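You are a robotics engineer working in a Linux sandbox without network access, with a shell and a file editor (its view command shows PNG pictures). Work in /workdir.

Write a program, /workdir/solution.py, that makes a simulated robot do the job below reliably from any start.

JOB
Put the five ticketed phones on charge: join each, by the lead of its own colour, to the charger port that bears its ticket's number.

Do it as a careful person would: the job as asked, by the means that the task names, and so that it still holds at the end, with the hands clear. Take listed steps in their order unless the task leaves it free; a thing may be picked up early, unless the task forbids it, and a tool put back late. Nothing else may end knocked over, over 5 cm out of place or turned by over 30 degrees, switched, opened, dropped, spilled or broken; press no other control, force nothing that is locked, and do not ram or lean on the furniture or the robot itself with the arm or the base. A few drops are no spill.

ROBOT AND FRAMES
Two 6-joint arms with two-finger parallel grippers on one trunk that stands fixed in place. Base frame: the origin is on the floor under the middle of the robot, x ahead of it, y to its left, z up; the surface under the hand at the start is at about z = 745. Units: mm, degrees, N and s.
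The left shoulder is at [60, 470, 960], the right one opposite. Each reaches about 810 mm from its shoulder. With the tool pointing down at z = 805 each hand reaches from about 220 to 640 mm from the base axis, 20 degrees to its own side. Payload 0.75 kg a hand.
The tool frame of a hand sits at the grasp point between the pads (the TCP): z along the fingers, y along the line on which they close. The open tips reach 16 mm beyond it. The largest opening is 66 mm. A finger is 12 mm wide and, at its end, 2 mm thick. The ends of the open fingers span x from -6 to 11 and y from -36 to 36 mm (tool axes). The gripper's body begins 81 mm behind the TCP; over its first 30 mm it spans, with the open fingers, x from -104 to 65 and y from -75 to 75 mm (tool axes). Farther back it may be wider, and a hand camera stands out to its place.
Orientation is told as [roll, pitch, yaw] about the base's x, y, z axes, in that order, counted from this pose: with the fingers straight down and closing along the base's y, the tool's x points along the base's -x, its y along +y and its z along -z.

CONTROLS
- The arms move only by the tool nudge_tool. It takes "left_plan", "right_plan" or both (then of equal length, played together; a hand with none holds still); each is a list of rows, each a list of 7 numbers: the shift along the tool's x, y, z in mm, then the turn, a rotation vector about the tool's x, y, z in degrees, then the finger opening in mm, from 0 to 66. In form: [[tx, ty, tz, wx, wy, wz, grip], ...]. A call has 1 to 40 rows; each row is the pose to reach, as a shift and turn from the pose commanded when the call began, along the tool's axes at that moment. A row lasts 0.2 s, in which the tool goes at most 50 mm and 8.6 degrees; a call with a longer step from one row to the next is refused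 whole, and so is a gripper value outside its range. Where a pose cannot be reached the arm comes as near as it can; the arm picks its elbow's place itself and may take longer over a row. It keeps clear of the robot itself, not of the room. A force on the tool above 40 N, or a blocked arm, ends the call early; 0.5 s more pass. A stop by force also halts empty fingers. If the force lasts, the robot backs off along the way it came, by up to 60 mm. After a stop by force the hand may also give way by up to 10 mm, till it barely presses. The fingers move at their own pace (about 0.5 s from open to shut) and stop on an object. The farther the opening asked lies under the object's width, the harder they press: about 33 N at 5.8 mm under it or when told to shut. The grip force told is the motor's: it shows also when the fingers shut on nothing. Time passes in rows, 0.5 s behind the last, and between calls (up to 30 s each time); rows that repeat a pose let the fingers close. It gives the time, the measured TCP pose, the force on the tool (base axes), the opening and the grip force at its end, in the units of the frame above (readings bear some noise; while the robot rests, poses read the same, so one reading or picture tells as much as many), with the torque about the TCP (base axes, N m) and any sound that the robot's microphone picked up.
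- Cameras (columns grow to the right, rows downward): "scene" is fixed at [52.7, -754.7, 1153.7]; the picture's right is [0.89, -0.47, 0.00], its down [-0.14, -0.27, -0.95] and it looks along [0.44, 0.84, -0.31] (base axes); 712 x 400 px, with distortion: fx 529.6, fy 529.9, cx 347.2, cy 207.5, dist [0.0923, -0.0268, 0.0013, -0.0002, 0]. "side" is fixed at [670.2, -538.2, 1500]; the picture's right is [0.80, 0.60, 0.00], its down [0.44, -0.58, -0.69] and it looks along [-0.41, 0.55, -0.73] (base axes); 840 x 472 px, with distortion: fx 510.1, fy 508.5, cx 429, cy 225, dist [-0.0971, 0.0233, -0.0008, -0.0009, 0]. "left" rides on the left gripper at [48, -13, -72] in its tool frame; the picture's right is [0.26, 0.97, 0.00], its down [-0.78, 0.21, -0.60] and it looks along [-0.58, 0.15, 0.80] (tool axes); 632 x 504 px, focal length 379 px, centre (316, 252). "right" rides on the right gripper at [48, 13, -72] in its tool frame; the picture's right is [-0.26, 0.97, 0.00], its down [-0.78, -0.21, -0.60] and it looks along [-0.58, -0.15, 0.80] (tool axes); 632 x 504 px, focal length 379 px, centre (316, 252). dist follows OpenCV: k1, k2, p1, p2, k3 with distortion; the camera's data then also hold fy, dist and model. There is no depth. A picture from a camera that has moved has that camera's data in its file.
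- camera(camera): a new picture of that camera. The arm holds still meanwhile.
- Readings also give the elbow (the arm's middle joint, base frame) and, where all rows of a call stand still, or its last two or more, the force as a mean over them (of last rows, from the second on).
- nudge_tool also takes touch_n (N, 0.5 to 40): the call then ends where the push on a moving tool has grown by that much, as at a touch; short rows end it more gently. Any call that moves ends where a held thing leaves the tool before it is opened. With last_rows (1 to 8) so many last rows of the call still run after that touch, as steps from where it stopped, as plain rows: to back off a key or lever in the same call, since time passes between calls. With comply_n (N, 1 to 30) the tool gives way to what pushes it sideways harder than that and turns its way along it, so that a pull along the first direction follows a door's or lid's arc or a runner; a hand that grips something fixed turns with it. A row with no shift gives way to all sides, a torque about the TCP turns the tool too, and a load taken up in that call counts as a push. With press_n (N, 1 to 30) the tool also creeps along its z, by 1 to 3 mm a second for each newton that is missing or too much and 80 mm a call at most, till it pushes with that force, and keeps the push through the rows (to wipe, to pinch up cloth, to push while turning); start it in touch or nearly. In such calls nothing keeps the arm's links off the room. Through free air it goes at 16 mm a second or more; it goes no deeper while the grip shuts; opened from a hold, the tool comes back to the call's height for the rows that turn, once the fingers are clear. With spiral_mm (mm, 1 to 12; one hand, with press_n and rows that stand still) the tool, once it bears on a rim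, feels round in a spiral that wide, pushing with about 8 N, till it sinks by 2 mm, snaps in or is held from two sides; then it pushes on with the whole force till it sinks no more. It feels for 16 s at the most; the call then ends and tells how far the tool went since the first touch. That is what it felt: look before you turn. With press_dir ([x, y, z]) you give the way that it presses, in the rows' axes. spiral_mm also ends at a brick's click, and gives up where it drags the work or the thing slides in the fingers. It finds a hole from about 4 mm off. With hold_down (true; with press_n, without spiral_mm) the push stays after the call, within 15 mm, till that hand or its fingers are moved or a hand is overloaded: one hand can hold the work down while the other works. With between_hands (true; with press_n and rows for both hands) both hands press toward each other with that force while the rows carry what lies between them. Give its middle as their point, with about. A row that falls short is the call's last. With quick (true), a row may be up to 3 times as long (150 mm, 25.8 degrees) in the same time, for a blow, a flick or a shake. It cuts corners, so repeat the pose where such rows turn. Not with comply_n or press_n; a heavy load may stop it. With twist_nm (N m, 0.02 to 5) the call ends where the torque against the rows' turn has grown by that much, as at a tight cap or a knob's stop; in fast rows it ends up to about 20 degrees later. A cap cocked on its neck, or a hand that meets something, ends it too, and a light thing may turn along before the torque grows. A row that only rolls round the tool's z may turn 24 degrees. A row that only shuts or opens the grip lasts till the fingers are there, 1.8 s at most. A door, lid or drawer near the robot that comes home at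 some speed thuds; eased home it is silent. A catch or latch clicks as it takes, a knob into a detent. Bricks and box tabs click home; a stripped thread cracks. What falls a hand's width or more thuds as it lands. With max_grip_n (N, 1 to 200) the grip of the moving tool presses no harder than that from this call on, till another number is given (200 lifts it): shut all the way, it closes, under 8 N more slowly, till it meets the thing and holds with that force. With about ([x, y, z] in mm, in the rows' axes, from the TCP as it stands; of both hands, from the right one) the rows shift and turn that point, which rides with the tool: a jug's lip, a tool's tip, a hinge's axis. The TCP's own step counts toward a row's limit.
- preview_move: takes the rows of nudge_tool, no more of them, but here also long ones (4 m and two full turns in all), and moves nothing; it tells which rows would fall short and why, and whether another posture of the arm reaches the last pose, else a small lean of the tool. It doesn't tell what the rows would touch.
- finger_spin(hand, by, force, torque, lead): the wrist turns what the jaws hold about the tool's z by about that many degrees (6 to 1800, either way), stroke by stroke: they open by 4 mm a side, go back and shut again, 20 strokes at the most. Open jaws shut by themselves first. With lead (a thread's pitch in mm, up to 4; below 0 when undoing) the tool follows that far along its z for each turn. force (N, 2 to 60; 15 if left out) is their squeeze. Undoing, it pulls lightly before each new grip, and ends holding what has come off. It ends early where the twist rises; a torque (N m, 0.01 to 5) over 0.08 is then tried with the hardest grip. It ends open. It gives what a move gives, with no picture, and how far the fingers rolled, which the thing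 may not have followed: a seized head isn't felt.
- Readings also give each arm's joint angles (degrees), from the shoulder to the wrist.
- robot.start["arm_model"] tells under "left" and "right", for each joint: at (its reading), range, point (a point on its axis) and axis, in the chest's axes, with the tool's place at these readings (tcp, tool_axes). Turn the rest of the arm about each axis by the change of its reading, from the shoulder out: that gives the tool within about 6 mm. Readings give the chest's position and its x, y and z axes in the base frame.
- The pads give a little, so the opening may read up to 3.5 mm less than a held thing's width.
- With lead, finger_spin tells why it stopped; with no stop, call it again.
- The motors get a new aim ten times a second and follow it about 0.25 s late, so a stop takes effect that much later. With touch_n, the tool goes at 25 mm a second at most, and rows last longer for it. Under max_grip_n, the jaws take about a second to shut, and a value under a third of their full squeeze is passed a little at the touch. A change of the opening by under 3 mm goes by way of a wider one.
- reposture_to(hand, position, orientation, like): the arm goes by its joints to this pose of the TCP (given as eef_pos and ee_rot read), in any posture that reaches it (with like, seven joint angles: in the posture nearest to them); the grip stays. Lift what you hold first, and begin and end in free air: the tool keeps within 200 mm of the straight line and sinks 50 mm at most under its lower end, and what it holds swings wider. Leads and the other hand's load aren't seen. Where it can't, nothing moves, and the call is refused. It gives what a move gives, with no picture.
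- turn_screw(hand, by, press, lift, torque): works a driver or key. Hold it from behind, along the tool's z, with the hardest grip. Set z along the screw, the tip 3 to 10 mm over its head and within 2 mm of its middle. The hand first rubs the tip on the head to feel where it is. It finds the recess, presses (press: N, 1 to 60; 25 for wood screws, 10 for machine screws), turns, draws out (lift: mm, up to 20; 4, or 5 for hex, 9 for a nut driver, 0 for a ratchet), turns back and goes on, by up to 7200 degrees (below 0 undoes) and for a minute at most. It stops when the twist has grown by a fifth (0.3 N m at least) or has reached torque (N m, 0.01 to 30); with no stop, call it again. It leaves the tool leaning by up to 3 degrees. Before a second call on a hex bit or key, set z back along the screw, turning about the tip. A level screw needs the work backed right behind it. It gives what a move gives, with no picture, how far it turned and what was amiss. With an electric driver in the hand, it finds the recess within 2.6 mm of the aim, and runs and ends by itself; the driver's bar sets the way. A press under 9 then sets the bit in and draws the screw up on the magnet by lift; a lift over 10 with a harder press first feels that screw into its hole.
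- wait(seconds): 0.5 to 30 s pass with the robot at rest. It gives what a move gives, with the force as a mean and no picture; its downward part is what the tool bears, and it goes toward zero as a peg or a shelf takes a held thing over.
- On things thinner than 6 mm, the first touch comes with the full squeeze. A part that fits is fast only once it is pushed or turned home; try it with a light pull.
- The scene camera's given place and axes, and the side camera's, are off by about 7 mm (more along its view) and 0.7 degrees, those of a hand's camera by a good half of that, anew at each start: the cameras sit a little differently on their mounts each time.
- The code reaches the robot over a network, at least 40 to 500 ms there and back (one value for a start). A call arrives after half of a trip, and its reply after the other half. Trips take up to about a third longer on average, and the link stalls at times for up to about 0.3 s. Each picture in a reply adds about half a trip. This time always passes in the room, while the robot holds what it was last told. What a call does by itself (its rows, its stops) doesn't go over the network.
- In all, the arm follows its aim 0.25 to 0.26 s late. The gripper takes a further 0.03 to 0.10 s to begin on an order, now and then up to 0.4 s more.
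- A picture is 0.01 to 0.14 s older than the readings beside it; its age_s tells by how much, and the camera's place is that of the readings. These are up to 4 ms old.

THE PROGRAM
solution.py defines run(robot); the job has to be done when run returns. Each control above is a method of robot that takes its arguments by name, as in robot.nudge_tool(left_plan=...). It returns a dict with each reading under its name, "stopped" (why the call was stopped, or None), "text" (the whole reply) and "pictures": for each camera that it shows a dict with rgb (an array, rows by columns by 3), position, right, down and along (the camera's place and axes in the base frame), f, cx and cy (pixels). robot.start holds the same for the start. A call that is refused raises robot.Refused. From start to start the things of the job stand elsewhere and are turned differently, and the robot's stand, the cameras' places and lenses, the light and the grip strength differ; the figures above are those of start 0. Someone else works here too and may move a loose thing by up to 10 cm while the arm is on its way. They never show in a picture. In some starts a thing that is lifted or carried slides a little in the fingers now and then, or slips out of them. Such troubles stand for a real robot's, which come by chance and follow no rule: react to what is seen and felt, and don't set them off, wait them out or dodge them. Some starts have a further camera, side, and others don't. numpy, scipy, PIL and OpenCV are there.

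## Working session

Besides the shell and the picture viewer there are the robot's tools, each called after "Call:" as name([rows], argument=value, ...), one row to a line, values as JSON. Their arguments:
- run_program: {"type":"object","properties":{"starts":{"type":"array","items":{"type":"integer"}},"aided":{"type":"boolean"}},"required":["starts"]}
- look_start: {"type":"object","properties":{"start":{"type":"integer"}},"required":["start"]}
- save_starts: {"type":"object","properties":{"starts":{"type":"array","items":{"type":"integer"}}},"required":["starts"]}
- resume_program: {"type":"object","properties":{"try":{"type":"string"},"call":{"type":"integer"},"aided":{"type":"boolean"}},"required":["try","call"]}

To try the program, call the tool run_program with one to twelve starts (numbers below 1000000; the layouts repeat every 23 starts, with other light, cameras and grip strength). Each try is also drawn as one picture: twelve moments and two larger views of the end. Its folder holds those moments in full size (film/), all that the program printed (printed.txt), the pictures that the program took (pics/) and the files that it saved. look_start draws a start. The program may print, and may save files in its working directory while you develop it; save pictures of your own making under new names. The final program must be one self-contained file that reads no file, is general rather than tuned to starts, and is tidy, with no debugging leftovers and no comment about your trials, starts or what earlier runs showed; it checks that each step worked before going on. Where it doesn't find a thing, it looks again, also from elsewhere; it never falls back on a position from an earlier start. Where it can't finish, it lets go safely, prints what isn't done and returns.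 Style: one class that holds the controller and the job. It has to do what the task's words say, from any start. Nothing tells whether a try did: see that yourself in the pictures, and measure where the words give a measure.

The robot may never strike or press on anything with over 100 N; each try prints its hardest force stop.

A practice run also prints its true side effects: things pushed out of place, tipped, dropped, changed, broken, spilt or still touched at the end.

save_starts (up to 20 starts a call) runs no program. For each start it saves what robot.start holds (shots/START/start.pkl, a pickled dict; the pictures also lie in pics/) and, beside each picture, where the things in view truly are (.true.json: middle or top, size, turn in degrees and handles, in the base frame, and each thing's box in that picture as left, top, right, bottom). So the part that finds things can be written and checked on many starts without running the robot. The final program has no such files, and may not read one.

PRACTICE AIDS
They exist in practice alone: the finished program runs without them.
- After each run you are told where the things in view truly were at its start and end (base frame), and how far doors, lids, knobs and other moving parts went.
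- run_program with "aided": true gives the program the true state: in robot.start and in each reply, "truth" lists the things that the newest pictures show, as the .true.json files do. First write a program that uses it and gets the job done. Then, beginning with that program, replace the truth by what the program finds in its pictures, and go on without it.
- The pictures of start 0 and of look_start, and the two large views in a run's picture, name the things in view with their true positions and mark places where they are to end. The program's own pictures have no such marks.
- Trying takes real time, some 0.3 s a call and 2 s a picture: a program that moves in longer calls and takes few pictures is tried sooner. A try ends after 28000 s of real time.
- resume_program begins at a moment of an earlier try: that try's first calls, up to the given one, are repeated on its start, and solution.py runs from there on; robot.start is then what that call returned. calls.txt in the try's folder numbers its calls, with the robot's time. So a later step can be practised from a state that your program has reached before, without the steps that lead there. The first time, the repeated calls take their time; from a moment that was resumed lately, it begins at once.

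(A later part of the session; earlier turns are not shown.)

View /workdir/runs/013_start10/film.png

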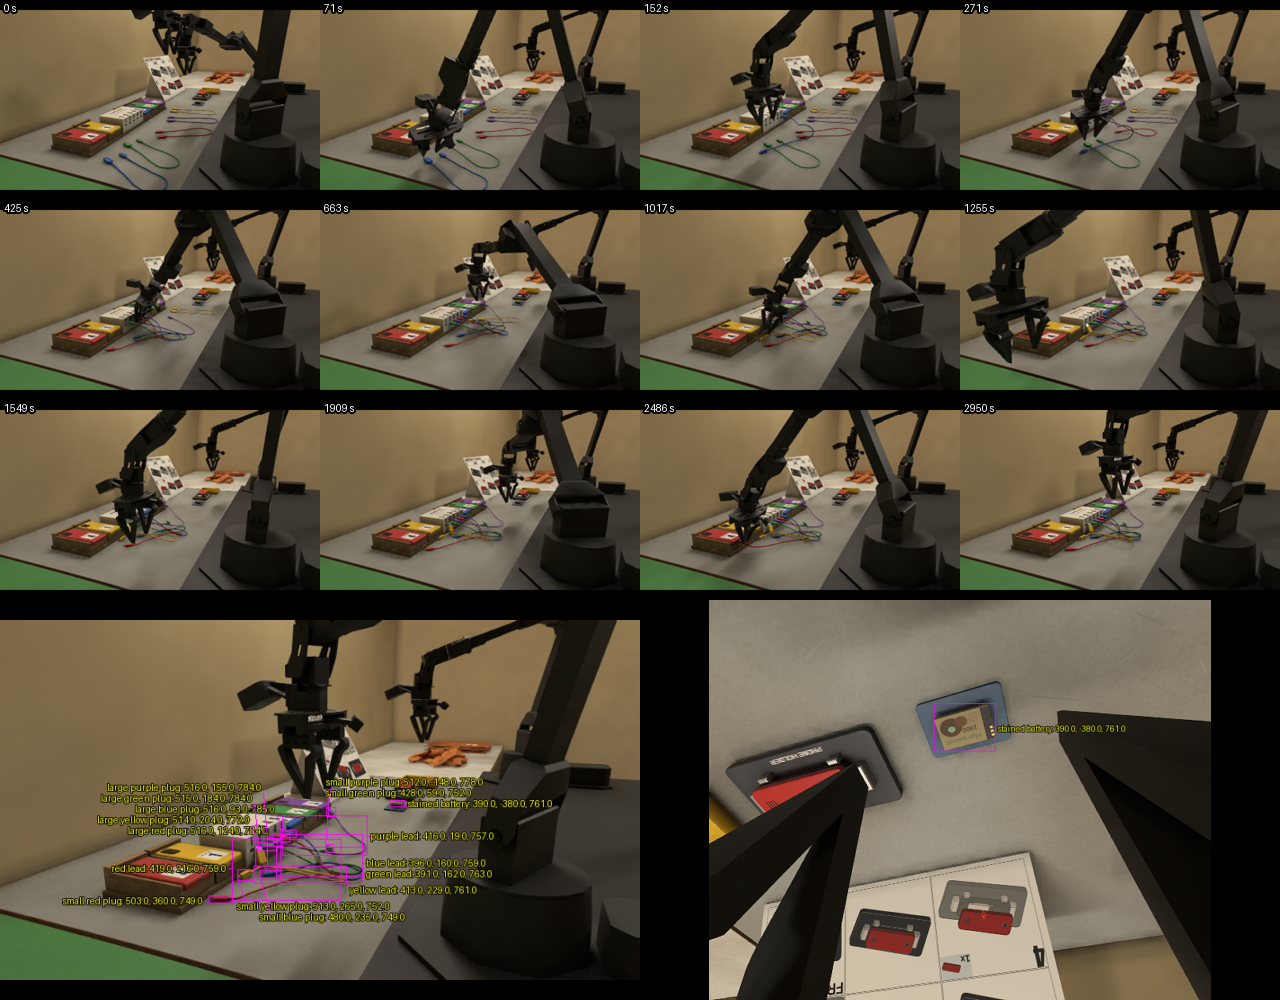

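```bash
cd /workdir && for s in 0 1 2 10; do echo "== $s"; grep -v '^  #\|trim to' runs/013_start$s/notes.txt | awk '/^ held/{h=$0} /PRESS/{ if (h!="") {sub(/^ held True/,"H",h); print h}; h=""; print}' | sed 's/  */ /g; s/\[ /[/g' | cut -c1-150; done
```

```text
== 0
H [-17.9 -0.3 16.1] [0. -32.1 -0.3] 0.72 [-17.2 31.5 39.6] [0.2 -0.4 0.4] TRUE [-19.6 31. 40. ] yaw 0.0 tilt 90
 PRESS large green 12 {} from [0.7 -0.1 -0.1] to [2. -2.6 -6.8] False depth 2.1 F [-5.7 3.1 3.3]
 PRESS large green 12 {'spiral_mm': 3} from [2. -2.6 -6.8] to [1.9 3.3 -7.2] False depth 1.9 F [-3.7 -3.7 -0.4]
H [-17.8 -0.2 16. ] [-0.3 -32. -0.1] 0.79 [-14.6 33.1 42.5] [-0.1 -0.4 0.6] TRUE [-16.6 33. 43. ] yaw 0.0 tilt 90
 PRESS large green 12 {} from [1.3 -0.2 -0.5] to [2.7 -1.3 -3.1] False depth 2.9 F [-11.3 5.6 8. ]
 PRESS large green 18 {} from [2.7 -1.3 -3.1] to [4.1 -1.4 -7.8] False depth 3.6 F [-9.1 5.2 7.8]
 PRESS large green 26 {} from [4.1 -1.4 -7.8] to [12.9 0.9 -20.4] False depth 15.4 F [4.7 -3.1 2.4]
H [-16.9 -0. 13.2] [0.1 -37.8 0.5] 0.82 [-18. -59.6 40. ] [0.2 0. 0. ] TRUE [-17.6 -60. 40. ] yaw 0.0 tilt 90
 PRESS large blue 12 {} from [0.7 1.2 0.3] to [1.3 1.3 -0. ] False depth 1.3 F [-9.7 -6.2 9.2]
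 PRESS large blue 12 {'spiral_mm': 3} from [1.3 1.3 -0. ] to [7.6 0.1 0.5] True depth 7.6 F [3.1 2.7 0.8]
H [-25.2 0.1 20.1] [0.5 -34.9 0.7] 0.67 [-21.6 -28.7 39.3] [0.3 0.2 -0.3] TRUE [-22.7 -27.9 39. ] yaw 1.0 tilt 89
 PRESS large red 12 {} from [1. 0.3 -0.7] to [5.7 0.7 -6. ] False depth 5.5 F [-10.5 -7.1 4.7]
 PRESS large red 18 {} from [5.7 0.7 -6. ] to [8.9 0.7 -6.4] True depth 8.5 F [-12.6 -6.2 8.5]
H [-16.6 0.3 14.3] [0.3 -38.4 -1.7] 0.7 [-16.8 221.5 40.6] [0.3 0.1 -0.2] TRUE [-14.3 221.8 39. ] yaw -1.0 tilt 90
 PRESS small red 12 {} from [-1.1 -0.1 0.4] to [4. 0.1 0.3] True depth 4.1 F [-7. 0.2 6.5]
H [-16. 0.1 16.2] [0.1 -30.9 0.7] 0.84 [-20.8 -1.4 40. ] [0.2 -0.9 -0.5] TRUE [-21.6 -1. 40. ] yaw 0.0 tilt 90
 PRESS large purple 12 {} from [1.2 0.5 -1. ] to [1.2 13.2 -9.3] False depth 1.2 F [-3.4 4. 1.3]
 PRESS large purple 12 {'spiral_mm': 3} from [1.2 13.2 -9.3] to [1.2 15.7 -15.9] False depth 1.4 F [-5.7 4.7 1.3]
H [-15.9 0.4 16.7] [-0.5 -28.6 0.4] 0.74 [-9.2 -4.2 40.5] [0.6 -1.8 -1.1] TRUE [-10.7 -4.1 40. ] yaw -1.0 tilt 90
 PRESS large purple 12 {} from [1.5 0.7 0.3] to [1.6 1.4 -16.4] False depth 1.7 F [2.6 5.5 -1.6]
 PRESS large purple 12 {'spiral_mm': 3} from [1.6 1.4 -16.4] to [3.2 1.9 -13.3] False depth 3.3 F [-1.9 6.2 0.6]
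 PRESS large purple 18 {} from [3.2 1.9 -13.3] to [5.8 3.5 -18.3] False depth 4.3 F [-8.6 1.6 3.2]
 PRESS large purple 26 {} from [5.8 3.5 -18.3] to [10.5 17.8 -17.7] False depth 7.9 F [-4.8 7.5 0.8]
H [-24.5 0.3 17.3] [0.2 -32.1 -0.6] 0.83 [-17. -219.7 39.2] [0.3 0.2 -0.9] TRUE [-18.3 -219.3 40. ] yaw -2.0 tilt 91
 PRESS small green 12 {} from [0.8 0.7 -0.5] to [6.2 0.5 -5.3] False depth 6.1 F [-8.9 -2.5 2.3]
 PRESS small green 18 {} from [6.2 0.5 -5.3] to [10.5 0.6 -12.8] False depth 10.1 F [-13.8 -2.5 3.7]
 PRESS small green 26 {} from [10.5 0.6 -12.8] to [17.9 0.2 -23.4] False depth 16.7 F [-15.1 -1.5 -1.7]
== 1
H [-18.2 -0.2 16.6] [0.4 -32.3 -0.4] 0.81 [-19.2 30.4 40.3] [0.1 0.7 0.1] TRUE [-20.6 30. 41. ] yaw 0.0 tilt 89
 PRESS large green 12 {} from [1.5 -0.3 -0.6] to [8. 0.2 -1. ] False depth 7.0 F [-9.1 5. 4.1]
 PRESS large green 18 {} from [8. 0.2 -1. ] to [11.1 0.2 -2.1] True depth 11.2 F [-11. 5.7 10.7]
H [-17.8 -0.2 16.1] [1. -32.6 0.2] 0.72 [-19.2 -32.6 40.9] [-0.3 0.1 0.2] TRUE [-18.6 -33. 40. ] yaw 0.0 tilt 90
 PRESS large red 12 {} from [-0.1 -1.1 0.5] to [0.7 -1.7 -0.6] False depth 0.7 F [-9.5 4.9 8.4]
 PRESS large red 12 {'spiral_mm': 3} from [0.7 -1.7 -0.6] to [4.6 -0.5 -0.3] False depth 4.7 F [3.9 -3.9 1.9]
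 PRESS large red 18 {} from [4.6 -0.5 -0.3] to [9.2 -0.4 -1.8] True depth 9.3 F [-12.8 7.4 11.6]
H [-16.2 0.4 15.8] [-0.6 -26.3 -1.1] 0.69 [-17.6 222.3 39.5] [0.2 -0.6 1.4] TRUE [-15.2 222. 38. ] yaw 0.0 tilt 92
 PRESS small red 12 {} from [-0.9 -0.1 -0.2] to [2.6 0.3 -6.7] False depth 2.5 F [-10.6 1.2 1.8]
 PRESS small red 12 {'spiral_mm': 3} from [2.6 0.3 -6.7] to [3.9 0.1 -7.2] False depth 4.1 F [-0.2 -1.8 -3.5]
 PRESS small red 18 {} from [3.9 0.1 -7.2] to [5.7 0.5 -11.3] False depth 5.2 F [-15. 0.6 1.9]
 PRESS small red 26 {} from [5.7 0.5 -11.3] to [11.6 0.3 -18.1] False depth 10.8 F [-15.4 0.1 -2.6]
H [-17.1 -0. 14.4] [0.7 -33. -0.6] 0.84 [-19.7 -0.7 40.3] [-0.1 -0.2 0.3] TRUE [-19.6 -1. 40. ] yaw 0.0 tilt 91
 PRESS large purple 12 {} from [-0.5 -0.2 -3.4] to [-0.1 -2.7 -7.2] False depth -0.3 F [-9. 2.9 3.1]
 PRESS large purple 12 {'spiral_mm': 3} from [-0.1 -2.7 -7.2] to [-0.7 -2.6 -7.7] False depth -0.2 F [-1.2 -0.8 -2.2]
H [-16.9 -0. 14.4] [0.9 -32.2 -0.7] 0.77 [-16.3 -3.4 42.9] [-0.8 -0.9 0.1] TRUE [-15.6 -3. 42. ] yaw 0.0 tilt 91
 PRESS large purple 12 {} from [-0.1 -0.6 0.5] to [8.3 0.2 0.2] True depth 8.0 F [-7.7 3.5 7.7]
H [-15.2 0.3 16.6] [-1.2 -30.7 -1. ] 0.82 [-19.1 -63.3 39.8] [0.1 -0.1 0.6] TRUE [-19.6 -64. 40. ] yaw 0.0 tilt 90
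 PRESS large blue 12 {} from [0.2 -1.1 0.6] to [0.7 -2.1 -6.3] False depth 0.5 F [-7.1 4.7 3.9]
 PRESS large blue 12 {'spiral_mm': 3} from [0.7 -2.1 -6.3] to [2.9 -2.2 -4.1] False depth 2.3 F [-7.8 0.2 1. ]
H [-8.1 0.1 15.4] [-0.8 -9.7 -0.9] 0.84 [-12.4 -61.8 41.7] [-1.1 -3.3 0.2] TRUE [-12.6 -62. 41. ] yaw 0.0 tilt 94
 PRESS large blue 12 {} from [0.1 -0.8 0.1] to [1.8 -3.4 -16.3] False depth 1.4 F [1.1 -4.5 -0.9]
 PRESS large blue 12 {'spiral_mm': 3} from [1.8 -3.4 -16.3] to [4.1 -9.9 -11.2] False depth 4.1 F [-5.4 -6.5 1.2]
 PRESS large blue 18 {} from [4.1 -9.9 -11.2] to [64.6 16.3 31.8] False depth 31.6 F [4.3 -3. 13.2]
 PRESS large blue 26 {} from [64.6 16.3 31.8] to [59.8 21. 22.6] False depth 72.5 F [-1.1 1.4 13.6]
H [-18.6 0.4 15.2] [-1.1 -35.5 0.9] 0.64 [-17.3 -311.7 38.6] [0.4 -0.1 -0.9] TRUE [-18.2 -311. 39. ] yaw 0.0 tilt 91
 PRESS small purple 12 {} from [0.2 0.6 0.3] to [6.6 1.1 -2.1] False depth 5.8 F [-8.1 -3.2 2.3]
 PRESS small purple 18 {} from [6.6 1.1 -2.1] to [9. 0.9 -2.9] True depth 9.1 F [-13.1 -3.9 9.2]
H [-18.7 -0.1 16.1] [0.9 -32.4 -1.3] 0.78 [-17.5 -131.7 41. ] [-0.9 -2.2 0.2] TRUE [-34.8 -132. 40. ] yaw 180.0 tilt 92
 PRESS small blue 12 {} from [-0.4 -1.5 -0.6] to [3.9 -1. -18.6] False depth 0.7 F [2.1 -5.5 -1.2]
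 PRESS small blue 12 {'spiral_mm': 3} from [3.9 -1. -18.6] to [7. -11.7 -7.6] False depth 7.2 F [-1. -6.9 1.2]
 PRESS small blue 18 {} from [7. -11.7 -7.6] to [24.1 -8.5 18.8] False depth 37.3 F [-5.9 1.1 1.2]
 PRESS small blue 26 {} from [24.1 -8.5 18.8] to [19.9 -3.7 -1.3] False depth 36.2 F [-0.6 -2.7 -0.3]
H [-20.3 0.1 17.1] [0.2 -33.3 -0.6] 0.79 [-19.5 63.6 39.8] [0. -0.1 1.5] TRUE [-18.7 63.3 39. ] yaw 2.0 tilt 90
 PRESS large yellow 12 {} from [0. -0.3 0.1] to [4.3 0.2 -4. ] False depth 4.2 F [-9.1 3.7 5.1]
 PRESS large yellow 18 {} from [4.3 0.2 -4. ] to [6.7 0.5 -9. ] False depth 6.4 F [-13.6 5.1 7.6]
 PRESS large yellow 26 {} from [6.7 0.5 -9. ] to [11.2 0.7 -12.8] False depth 11.0 F [-19. 7.1 9.7]
H [-23.3 0.3 15.5] [-0.2 -30.6 -1. ] 0.85 [-16.4 127.9 40.2] [-0.5 -3.5 0.3] TRUE [-14.3 127.8 37. ] yaw -1.0 tilt 91
 PRESS small yellow 12 {} from [-1.8 -0.3 -2.1] to [5.6 -1.9 -8.6] False depth 5.5 F [-11. 2.9 0.1]
 PRESS small yellow 18 {} from [5.6 -1.9 -8.6] to [12.5 -2.7 -19. ] False depth 12.2 F [-12.8 1.2 -1.3]
 PRESS small yellow 26 {} from [12.5 -2.7 -19. ] to [25. -6.8 -24.8] False depth 24.9 F [-15.4 1. 1.5]
H [-19. -0. 15.] [0.1 -39.4 -0.5] 0.84 [-17.8 -61.8 41.9] [0. -0.8 0.2] TRUE [-35.4 -62. 41. ] yaw 180.0 tilt 90
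 PRESS large blue 12 {} from [0.6 -0.2 -0.9] to [0.4 -5.5 -3. ] False depth 1.0 F [-5.1 0.6 0.8]
 PRESS large blue 12 {'spiral_mm': 3} from [0.4 -5.5 -3. ] to [0.8 -1.7 -3.5] False depth 0.9 F [-13.2 4.7 -2.4]
H [-18.4 0.2 14.6] [-0.7 -39.4 -0.2] 0.81 [-15.5 -63.1 42.8] [-0.3 -0.6 0.2] TRUE [-32.4 -64. 42. ] yaw 180.0 tilt 91
 PRESS large blue 12 {} from [-0.1 -1.1 -1.2] to [0.3 -10.9 -8.4] False depth 0.2 F [-8.8 1.1 1.2]
 PRESS large blue 12 {'spiral_mm': 3} from [0.3 -10.9 -8.4] to [0.4 -5.9 -16.3] False depth 0.3 F [-7.9 -2.1 -2.1]
H [-18.3 0.3 14.7] [-1.2 -39.4 -0.3] 0.79 [-14.8 -61.9 41.9] [-0.6 -0.2 0.3] TRUE [-32.4 -63. 41. ] yaw 180.0 tilt 91
 PRESS large blue 12 {} from [0.2 -2.2 1.8] to [0.3 -14.5 -7.1] False depth 0.5 F [-7.4 -0.2 1.5]
 PRESS large blue 12 {'spiral_mm': 3} from [0.3 -14.5 -7.1] to [0.5 -9.4 -14.4] False depth 0.4 F [-7.1 -3.2 -1.5]
H [-17.9 -0.1 13.8] [1. -40.2 -0.5] 0.77 [-19.8 -60.7 41.4] [-0.2 -0.5 0.6] TRUE [-36.4 -62. 41. ] yaw 180.0 tilt 91
 PRESS large blue 12 {} from [-0.2 -1.1 -0.8] to [0. -2.2 -7.5] False depth 0.1 F [-6.9 2.8 5.3]
 PRESS large blue 12 {'spiral_mm': 3} from [0. -2.2 -7.5] to [0.2 -1.5 -6.6] False depth 0.5 F [-5.5 -0.2 0.9]
H [-17.4 0.1 13.7] [0.2 -39.2 -0.9] 0.79 [-16.4 -63. 42.5] [0.1 -0.7 1. ] TRUE [-33.3 -64.1 42. ] yaw 181.0 tilt 91
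 PRESS large blue 12 {} from [-0.6 -0.4 -0.2] to [0.1 -12. -8.4] False depth 0.1 F [-8.7 1.2 1.4]
 PRESS large blue 12 {'spiral_mm': 3} from [0.1 -12. -8.4] to [-0.1 -8.9 -15. ] False depth -0.1 F [-8.1 -1.9 -1.5]
H [-17.8 0. 13.9] [0.1 -39. -0.9] 0.84 [-13.7 -61.7 43.6] [-0.5 -0.8 0.5] TRUE [-30.4 -63. 43. ] yaw 180.0 tilt 91
 PRESS large blue 12 {} from [0.2 -1.4 -1. ] to [0.6 -1.9 -7. ] False depth 0.5 F [-6.4 1.6 4.6]
 PRESS large blue 12 {'spiral_mm': 3} from [0.6 -1.9 -7. ] to [0.5 -1.2 -7.8] False depth 0.7 F [-2. -3.5 2.7]
H [-25.2 -0.4 12.2] [2.2 -39.3 0.2] 0.85 [-20.1 -61.3 39.9] [-0.5 -0.1 0.2] TRUE [-36.3 -62.1 39. ] yaw 181.0 tilt 89
 PRESS large blue 12 {} from [-0.5 -4.7 2.2] to [-0.1 -18.4 -4.5] False depth -0.1 F [-8.3 -0.5 1.1]
 PRESS large blue 12 {'spiral_mm': 3} from [-0.1 -18.4 -4.5] to [-0.3 -12.6 -13. ] False depth -0.3 F [-1. -6.6 -3.4]
H [-24.8 -0.2 12.1] [1.4 -39. -0.3] 0.79 [-15. -61.2 43.3] [-0.3 -0.7 1.1] TRUE [-31.3 -62.1 42. ] yaw 181.0 tilt 91
 PRESS large blue 12 {} from [-0.8 -1.6 -1.3] to [-0.1 -2.9 -8.6] False depth 0.1 F [-7.8 3.7 2.3]
 PRESS large blue 12 {'spiral_mm': 3} from [-0.1 -2.9 -8.6] to [1.6 -1.7 -9.5] False depth 1.5 F [-3.5 -3.3 -0.8]
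H [-21. -0.3 12.2] [1.4 -23.1 -0.4] 0.84 [-15.2 -63.7 41.8] [-0.8 -1.5 0.5] TRUE [-32.3 -65.1 41. ] yaw 181.0 tilt 92
 PRESS large blue 12 {} from [-0.1 -1.1 -0.8] to [0.7 -2.2 -7.1] False depth 0.4 F [-7.4 3.4 3.3]
 PRESS large blue 12 {'spiral_mm': 3} from [0.7 -2.2 -7.1] to [5.6 -1. -9.1] False depth 5.8 F [-2.7 -5.8 -3.1]
 PRESS large blue 18 {} from [5.6 -1. -9.1] to [9. -7. -10.2] False depth 7.1 F [-8.6 -2. -1.9]
 PRESS large blue 26 {} from [9. -7. -10.2] to [15.5 -8.2 -17.2] False depth 22.4 F [4.5 -4.1 1.1]
H [-15.8 0.2 15.4] [0. -34.4 -0.5] 0.9 [-18.7 -127.9 38.1] [-0.1 0. 0.4] TRUE [-34.8 -128. 37. ] yaw 180.0 tilt 91
 PRESS small blue 12 {} from [-0.7 -1.3 0.1] to [13.9 -7.3 3.8] False depth 18.0 F [-2.4 0.3 0.4]
 PRESS small blue 18 {} from [13.9 -7.3 3.8] to [16.3 -8.5 10. ] False depth 22.4 F [-3.7 1.2 0.5]
 PRESS small blue 26 {} from [16.3 -8.5 10. ] to [13.9 -4.9 -3.9] False depth 19.5 F [-1.4 -3.9 6.3]
H [-20. 0.1 13.1] [0.7 -30. -0.8] 0.81 [-19.2 219.5 39.2] [-0.4 -0.7 0.5] TRUE [-17.3 218.8 38. ] yaw -1.0 tilt 91
 PRESS small red 12 {} from [-1.1 -0.6 -0.4] to [3.3 0.4 -6. ] False depth 3.0 F [-10.5 0.6 3.1]
 PRESS small red 18 {} from [3.3 0.4 -6. ] to [8. 0.8 -12.6] False depth 7.6 F [-15.8 2. 4.1]
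 PRESS small red 26 {} from [8. 0.8 -12.6] to [21.3 1. -24.2] False depth 20.9 F [-16.4 1.3 1.7]
H [-17.7 0.7 16.4] [-3.1 -32. 1.3] 0.82 [-20.6 -60.8 39.2] [0.6 0.1 0. ] TRUE [-37.4 -61. 39. ] yaw 180.0 tilt 91
 PRESS large blue 12 {} from [0.3 -0.8 0.6] to [1.1 -0.6 -4.3] False depth 1.1 F [-6.5 3.8 5.8]
 PRESS large blue 12 {'spiral_mm': 3} from [1.1 -0.6 -4.3] to [7.8 -0.1 -4. ] True depth 7.8 F [3. -4.2 2.4]
H [-12.7 0.2 15. ] [0. -21. -1.1] 0.81 [-16.1 219.8 40.7] [0.1 0.3 0.7] TRUE [-14.2 220. 38. ] yaw 0.0 tilt 93
 PRESS small red 12 {} from [-0.4 0.5 0.2] to [3.3 0.3 -6.5] False depth 3.0 F [-9.9 0.9 4.4]
 PRESS small red 18 {} from [3.3 0.3 -6.5] to [5.8 0.4 -10.2] False depth 5.5 F [-15.6 2.3 6.4]
 PRESS small red 26 {} from [5.8 0.4 -10.2] to [12.2 -0.1 -18.2] False depth 11.8 F [-19. 2.7 6.5]
== 2
H [-17.8 -0.3 16.1] [0.3 -31.6 -1.7] 0.7 [-20.4 31. 38.4] [0.2 -0.7 0.5] TRUE [-22.6 31. 39. ] yaw 0.0 tilt 90
 PRESS large green 12 {} from [1.9 -1.7 -0.1] to [2.1 -2.7 -6.4] False depth 2.2 F [-9.9 5.4 2.5]
 PRESS large green 12 {'spiral_mm': 3} from [2.1 -2.7 -6.4] to [3.4 -3.2 -7.4] False depth 3.3 F [-9.1 3. 1.5]
 PRESS large green 18 {} from [3.4 -3.2 -7.4] to [4.4 -3.5 -10.7] False depth 4.5 F [-15.1 5.9 3.4]
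 PRESS large green 26 {} from [4.4 -3.5 -10.7] to [16.9 -17.2 -16.3] False depth 16.8 F [-19.8 4.1 6.1]
H [-18.8 -0.1 18.2] [0.2 -32.7 1.8] 0.79 [-16.1 -310.7 39.6] [-0.1 -1. -0.4] TRUE [-17.3 -310.8 40. ] yaw 1.0 tilt 92
 PRESS small purple 12 {} from [1.4 0.1 1.6] to [8. 0.3 -3.1] True depth 7.3 F [-7.3 -2.7 2.2]
H [-18.5 -0.1 14.7] [0.4 -40.7 -0.4] 0.8 [-17.3 63.2 40.8] [-0.7 -1.6 -0.1] TRUE [-16.6 63. 39. ] yaw 0.0 tilt 91
 PRESS large yellow 12 {} from [-0.1 0.1 -1.1] to [5.9 -0.9 -1.1] False depth 5.1 F [-8.9 3.9 4.1]
 PRESS large yellow 18 {} from [5.9 -0.9 -1.1] to [9. -0.9 -1.6] True depth 9.1 F [-10.4 4.7 8.8]
H [-17.2 0.6 10.3] [-1.1 -30.4 -0.4] 0.61 [-14.3 130. 40.1] [0.5 0.2 0.6] TRUE [-33.7 130.2 38. ] yaw 179.0 tilt 86
 PRESS small yellow 12 {} from [1.8 1. -1.2] to [7. -4.4 -8.1] False depth 7.1 F [-9.2 0.9 0.8]
 PRESS small yellow 18 {} from [7. -4.4 -8.1] to [6.9 -8.3 -11.8] False depth 7.1 F [-13.1 1.5 1.2]
 PRESS small yellow 26 {} from [6.9 -8.3 -11.8] to [9.6 -14. -21.9] False depth 9.7 F [-17.8 0.3 1.5]
H [-17.9 -0.2 16.4] [0.7 -32.8 -0.3] 0.7 [-19.9 -28.9 39.4] [-0. -0.2 0.6] TRUE [-19.7 -28.9 39. ] yaw 1.0 tilt 90
 PRESS large red 12 {} from [0.3 -1. 0.4] to [1. -1.8 -3. ] False depth 1.0 F [-8.5 5.8 6.5]
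 PRESS large red 12 {'spiral_mm': 3} from [1. -1.8 -3. ] to [8.7 -0. -3. ] True depth 8.7 F [2. -3.2 2.8]
H [-18.5 0.2 16.2] [-0.3 -30.7 -0.7] 0.67 [-16.3 221.9 40.7] [-0.1 -3.3 0.2] TRUE [-15.2 222. 38. ] yaw 0.0 tilt 91
 PRESS small red 12 {} from [-0.1 -0.9 0.8] to [6.1 -0.2 -0.2] True depth 6.1 F [-10. 1.8 6.9]
H [-16.8 0.1 16. ] [-1.2 -33.9 -0.1] 0.79 [-21.5 -60.2 39.5] [0.7 -0.5 0.9] TRUE [-21.6 -61. 39. ] yaw 0.0 tilt 90
 PRESS large blue 12 {} from [0.4 -0.5 -0.2] to [1.4 -1.5 -4.5] False depth 1.3 F [-7.3 2.8 6. ]
 PRESS large blue 12 {'spiral_mm': 3} from [1.4 -1.5 -4.5] to [3.8 -3.6 -6.1] False depth 3.9 F [-5.5 -5.9 -1.6]
 PRESS large blue 18 {} from [3.8 -3.6 -6.1] to [9.1 -8.8 -9.6] False depth 8.0 F [-9.1 -2.9 0.5]
 PRESS large blue 26 {} from [9.1 -8.8 -9.6] to [9.6 -9.3 -15. ] False depth 14.4 F [4.3 -5.7 -1. ]
H [-16.1 -0.2 22. ] [-0.5 -31. 0.1] 0.67 [-19.5 0.6 37.9] [0.3 -0.8 -0.1] TRUE [-19.7 -0.4 37. ] yaw -3.0 tilt 90
 PRESS large purple 12 {} from [1. -1.2 2.1] to [2. -3.2 -9.3] False depth 2.1 F [-10.9 5.4 1.7]
 PRESS large purple 12 {'spiral_mm': 3} from [2. -3.2 -9.3] to [10.3 -9.7 -3.9] False depth 9.5 F [-10.5 -1.3 -0.1]
 PRESS large purple 18 {} from [10.3 -9.7 -3.9] to [14.5 -12. -6.6] False depth 14.4 F [-16.8 2.1 3.6]
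 PRESS large purple 26 {} from [14.5 -12. -6.6] to [10.1 -9.4 -9.3] False depth 14.2 F [3.9 -3.3 1.5]
H [-19.9 -0.2 18.4] [-0.2 -26.5 0.4] 0.74 [-19.7 30.7 39.8] [-0. -0.9 0.4] TRUE [-21.6 31. 40. ] yaw 0.0 tilt 90
 PRESS large green 12 {} from [1.4 -0.9 -0.5] to [7.3 -0.5 -4.7] False depth 7.0 F [-9.3 5. 6.9]
 PRESS large green 18 {} from [7.3 -0.5 -4.7] to [10.6 -0.9 -9.5] False depth 10.3 F [-14. 6.8 9.1]
 PRESS large green 26 {} from [10.6 -0.9 -9.5] to [17.7 -0.5 -13.5] False depth 17.1 F [-17.8 8.1 10.5]
H [-14. 0.2 18.7] [-1.4 -25.4 -0.3] 0.81 [-22. -0.3 38.1] [0.2 -0.1 0.6] TRUE [-22.6 -1. 38. ] yaw 0.0 tilt 89
 PRESS large purple 12 {} from [0.6 -0.6 0.1] to [5.5 -0.4 -3.2] False depth 4.9 F [-8.3 6.4 7.5]
 PRESS large purple 18 {} from [5.5 -0.4 -3.2] to [9.3 -0.3 -7.9] False depth 8.9 F [-12.5 7. 9.9]
 PRESS large purple 26 {} from [9.3 -0.3 -7.9] to [13.7 0.9 -10.2] False depth 14.4 F [10.4 -8.1 -1.3]
== 10
H [-14.7 0. 15.6] [-0.5 -30.2 1.1] 0.77 [-19.5 -61.3 39.7] [0.2 -0.3 0.2] TRUE [-19.6 -62. 39. ] yaw 0.0 tilt 90
 PRESS large blue 12 {} from [0. -1. -0.1] to [3.7 -0.5 -1.4] False depth 1.1 F [-5.4 1.5 7.5]
 PRESS large blue 12 {'spiral_mm': 3} from [3.7 -0.5 -1.4] to [8.3 -0.5 -0.9] True depth 8.4 F [4.3 -4.2 0.8]
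H [-14.6 0.5 14.8] [-1.8 -32.7 1.3] 0.77 [-19. -29.1 40.9] [0.2 0.1 0.7] TRUE [-18.6 -29. 40. ] yaw 0.0 tilt 90
 PRESS large red 12 {} from [-0.5 -1.1 0.2] to [5.2 -0.7 -0.7] False depth 4.6 F [-7.4 3.3 5.3]
 PRESS large red 18 {} from [5.2 -0.7 -0.7] to [8. -0.5 -1.4] True depth 8.1 F [-12.7 6.5 10.8]
H [-11.6 -0. 15. ] [0.1 -15.1 1.2] 0.77 [-19.8 32.6 39.2] [0.3 -0.3 -0. ] TRUE [-20.6 32. 40. ] yaw 0.0 tilt 89
 PRESS large green 12 {} from [0.9 -2.6 1.4] to [1.1 -3.1 -5. ] False depth 1.1 F [-6.3 1.8 2. ]
 PRESS large green 12 {'spiral_mm': 3} from [1.1 -3.1 -5. ] to [10. -0.5 -3.2] True depth 10.2 F [5.5 -4.2 0.9]
H [-14.2 0.2 15.7] [0. -19.7 -0.9] 0.7 [-17.3 219.3 40.9] [-0.5 -0.7 1.2] TRUE [-16.2 219. 39. ] yaw 0.0 tilt 93
 PRESS small red 12 {} from [-0.7 -0.2 -0.1] to [3.7 -0.1 -7.3] False depth 3.6 F [-10.2 0. 4. ]
 PRESS small red 18 {} from [3.7 -0.1 -7.3] to [6.7 0. -12. ] False depth 6.4 F [-13. 0.7 5.9]
 PRESS small red 26 {} from [6.7 0. -12. ] to [13.3 -0.5 -19.5] False depth 13.0 F [-20.6 1.9 4.9]
H [-15.1 0.1 15.2] [-0.6 -30.7 0.5] 0.84 [-18.6 1.9 39.6] [0.2 -0.2 0.4] TRUE [-19.6 2. 39. ] yaw 0.0 tilt 90
 PRESS large purple 12 {} from [0.2 -0.7 -0.4] to [6.5 -0.3 -2.9] False depth 5.8 F [-8.2 3. 6.8]
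 PRESS large purple 18 {} from [6.5 -0.3 -2.9] to [9.7 -0.2 -3.2] True depth 9.7 F [-11.7 5.7 11.6]
H [-18.2 -0.3 17.7] [1. -34.4 1. ] 0.74 [-17. -310.9 39.8] [-0.6 -1.1 -0.4] TRUE [-16.2 -311. 39. ] yaw 0.0 tilt 92
 PRESS small purple 12 {} from [-0.7 0.2 0.1] to [3.9 0.3 -4.4] False depth 3.7 F [-9.1 -3.2 4.2]
 PRESS small purple 18 {} from [3.9 0.3 -4.4] to [8.1 0.3 -10.7] False depth 8.0 F [-14.4 -3.6 5.5]
 PRESS small purple 26 {} from [8.1 0.3 -10.7] to [13. 0.3 -13.9] False depth 13.2 F [-17.9 -6.4 6.6]
H [-21.2 0.4 14.3] [-0. -33.6 0.6] 0.63 [-23.2 59.9 39.2] [-0.4 -13.6 -0.6] TRUE [-21.7 59.9 36. ] yaw -1.0 tilt 105
 PRESS large yellow 12 {} from [-0.4 -0.7 0.3] to [4.7 -1. -8.9] False depth 4.5 F [-7.6 1.7 -1.6]
 PRESS large yellow 18 {} from [4.7 -1. -8.9] to [8.5 -0.8 -13.8] False depth 8.6 F [-12.4 3.8 1.3]
 PRESS large yellow 26 {} from [8.5 -0.8 -13.8] to [14.2 -0.8 -18.1] False depth 14.3 F [-14.1 3.7 0.5]
H [-13.3 -0.3 16.6] [0.8 -16.9 -1.7] 0.81 [-15.4 220.9 39.8] [-0.4 -0.6 0.6] TRUE [-15.2 221. 39. ] yaw 0.0 tilt 92
 PRESS small red 12 {} from [-0.3 0.3 0. ] to [5.1 0.7 -5.4] False depth 4.8 F [-8.6 0.2 5. ]
 PRESS small red 18 {} from [5.1 0.7 -5.4] to [8.3 0.7 -11.1] False depth 7.7 F [-14.5 0.2 8.3]
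 PRESS small red 26 {} from [8.3 0.7 -11.1] to [11. 0.9 -14. ] False depth 10.9 F [-18.6 0.9 8.5]
H [-14.9 0.3 17.6] [-0.3 -18.8 -0.4] 0.71 [-16.3 219.1 40.3] [0.1 0.2 0.4] TRUE [-16.2 219. 39. ] yaw 0.0 tilt 91
 PRESS small red 12 {} from [0.8 -0.1 0.1] to [4.7 -0.1 -8.4] False depth 4.6 F [-10.9 0.1 2.3]
 PRESS small red 18 {} from [4.7 -0.1 -8.4] to [8.3 -0.2 -13.7] False depth 7.9 F [-13.5 -0.5 4.6]
 PRESS small red 26 {} from [8.3 -0.2 -13.7] to [14.2 -0.4 -20.8] False depth 13.8 F [-17.3 0.1 4.3]
H [-13.8 -0. 17.6] [0. -18.1 -1.4] 0.75 [-17.5 221.1 39.4] [-0.3 -0.5 0.3] TRUE [-17.2 220. 38. ] yaw 0.0 tilt 91
 PRESS small red 12 {} from [0.3 -0. -0.3] to [4.3 -0.1 -7.9] False depth 4.0 F [-8.6 0.5 3.9]
 PRESS small red 18 {} from [4.3 -0.1 -7.9] to [7.4 0.2 -12. ] False depth 6.9 F [-14.3 0.5 6. ]
 PRESS small red 26 {} from [7.4 0.2 -12. ] to [12.3 0.2 -18.8] False depth 11.9 F [-19. 0.6 5.1]
H [-13.8 -0.1 16.7] [0.3 -18.2 -0.6] 0.83 [-17.9 220.9 38.6] [-0.4 -0.5 0.5] TRUE [-18.2 220. 38. ] yaw 0.0 tilt 91
 PRESS small red 12 {} from [0.4 -0.7 -0.3] to [4.9 -0.3 -7.7] False depth 4.6 F [-7.8 1.2 4.4]
 PRESS small red 18 {} from [4.9 -0.3 -7.7] to [8.1 -0.3 -12.2] False depth 7.7 F [-14.6 1.2 7. ]
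 PRESS small red 26 {} from [8.1 -0.3 -12.2] to [13.3 -0.4 -18.8] False depth 12.9 F [-17.9 0.9 5.8]
H [-13.6 0.1 17. ] [-0.2 -15.9 -0.1] 0.82 [-17.7 219.6 40.1] [-0.3 -0.5 0.3] TRUE [-17.2 219. 39. ] yaw 0.0 tilt 92
 PRESS small red 12 {} from [0.1 -0.3 0.1] to [4.4 -0.2 -7.3] False depth 4.1 F [-9.1 0.5 4.3]
 PRESS small red 18 {} from [4.4 -0.2 -7.3] to [7.4 -0.2 -11.8] False depth 6.8 F [-14. 1.7 6. ]
 PRESS small red 26 {} from [7.4 -0.2 -11.8] to [12.2 -0.2 -18.3] False depth 11.7 F [-16.8 1.1 4.6]
H [-12.1 0.5 15.8] [-0.9 -19.4 0. ] 0.84 [-18.6 219.9 40.4] [0.2 1. 0.6] TRUE [-17.2 220. 38. ] yaw 0.0 tilt 92
 PRESS small red 12 {} from [-0.3 -0. -0.1] to [4.1 -0.6 -7.9] False depth 3.9 F [-9.8 0.4 3.9]
 PRESS small red 18 {} from [4.1 -0.6 -7.9] to [6.9 -0.6 -11.3] False depth 6.5 F [-12.3 0.8 8. ]
 PRESS small red 26 {} from [6.9 -0.6 -11.3] to [11.2 -1. -17.3] False depth 10.9 F [-15.5 -0.2 4.4]
H [-13. 0.2 16.8] [-0.3 -16.8 -0.6] 0.83 [-17.2 220.6 40.8] [0.2 0.1 0.1] TRUE [-17.2 220. 39. ] yaw 0.0 tilt 92
 PRESS small red 12 {} from [-0.1 0. 0.4] to [4.3 -0.4 -7.7] False depth 4.2 F [-10.5 1. 4.7]
 PRESS small red 18 {} from [4.3 -0.4 -7.7] to [7.3 -0.2 -12.4] False depth 6.9 F [-13.2 2. 7. ]
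 PRESS small red 26 {} from [7.3 -0.2 -12.4] to [11.5 -0.3 -18.1] False depth 11.2 F [-16.4 1.6 5.1]
H [-13.3 0. 16.4] [0.7 -19.7 -0.8] 0.75 [-17.3 220.5 40.5] [-0.2 0.7 0.5] TRUE [-17.2 220. 39. ] yaw 0.0 tilt 92
 PRESS small red 12 {} from [0. 0.5 -0.2] to [4.2 0.2 -7.8] False depth 4.1 F [-10.7 0.7 3. ]
 PRESS small red 18 {} from [4.2 0.2 -7.8] to [7.6 0.5 -12.1] False depth 7.0 F [-13.9 0. 5.5]
 PRESS small red 26 {} from [7.6 0.5 -12.1] to [12.6 0.3 -18.8] False depth 12.2 F [-16.6 0.1 5.2]
H [-13.9 0.3 15.8] [-0.8 -18.7 -0.8] 0.77 [-17.3 219.5 40.3] [0.1 -0.1 -0.2] TRUE [-16.3 218.8 39. ] yaw -1.0 tilt 92
 PRESS small red 12 {} from [-0. -0.2 -0.1] to [3.8 -0. -7.2] False depth 3.7 F [-10.4 0.4 4.3]
 PRESS small red 18 {} from [3.8 -0. -7.2] to [7.4 0.1 -12.5] False depth 6.6 F [-13.6 1.5 6.5]
 PRESS small red 26 {} from [7.4 0.1 -12.5] to [12.6 -0.2 -19.1] False depth 12.2 F [-17.7 0.6 4.9]
```

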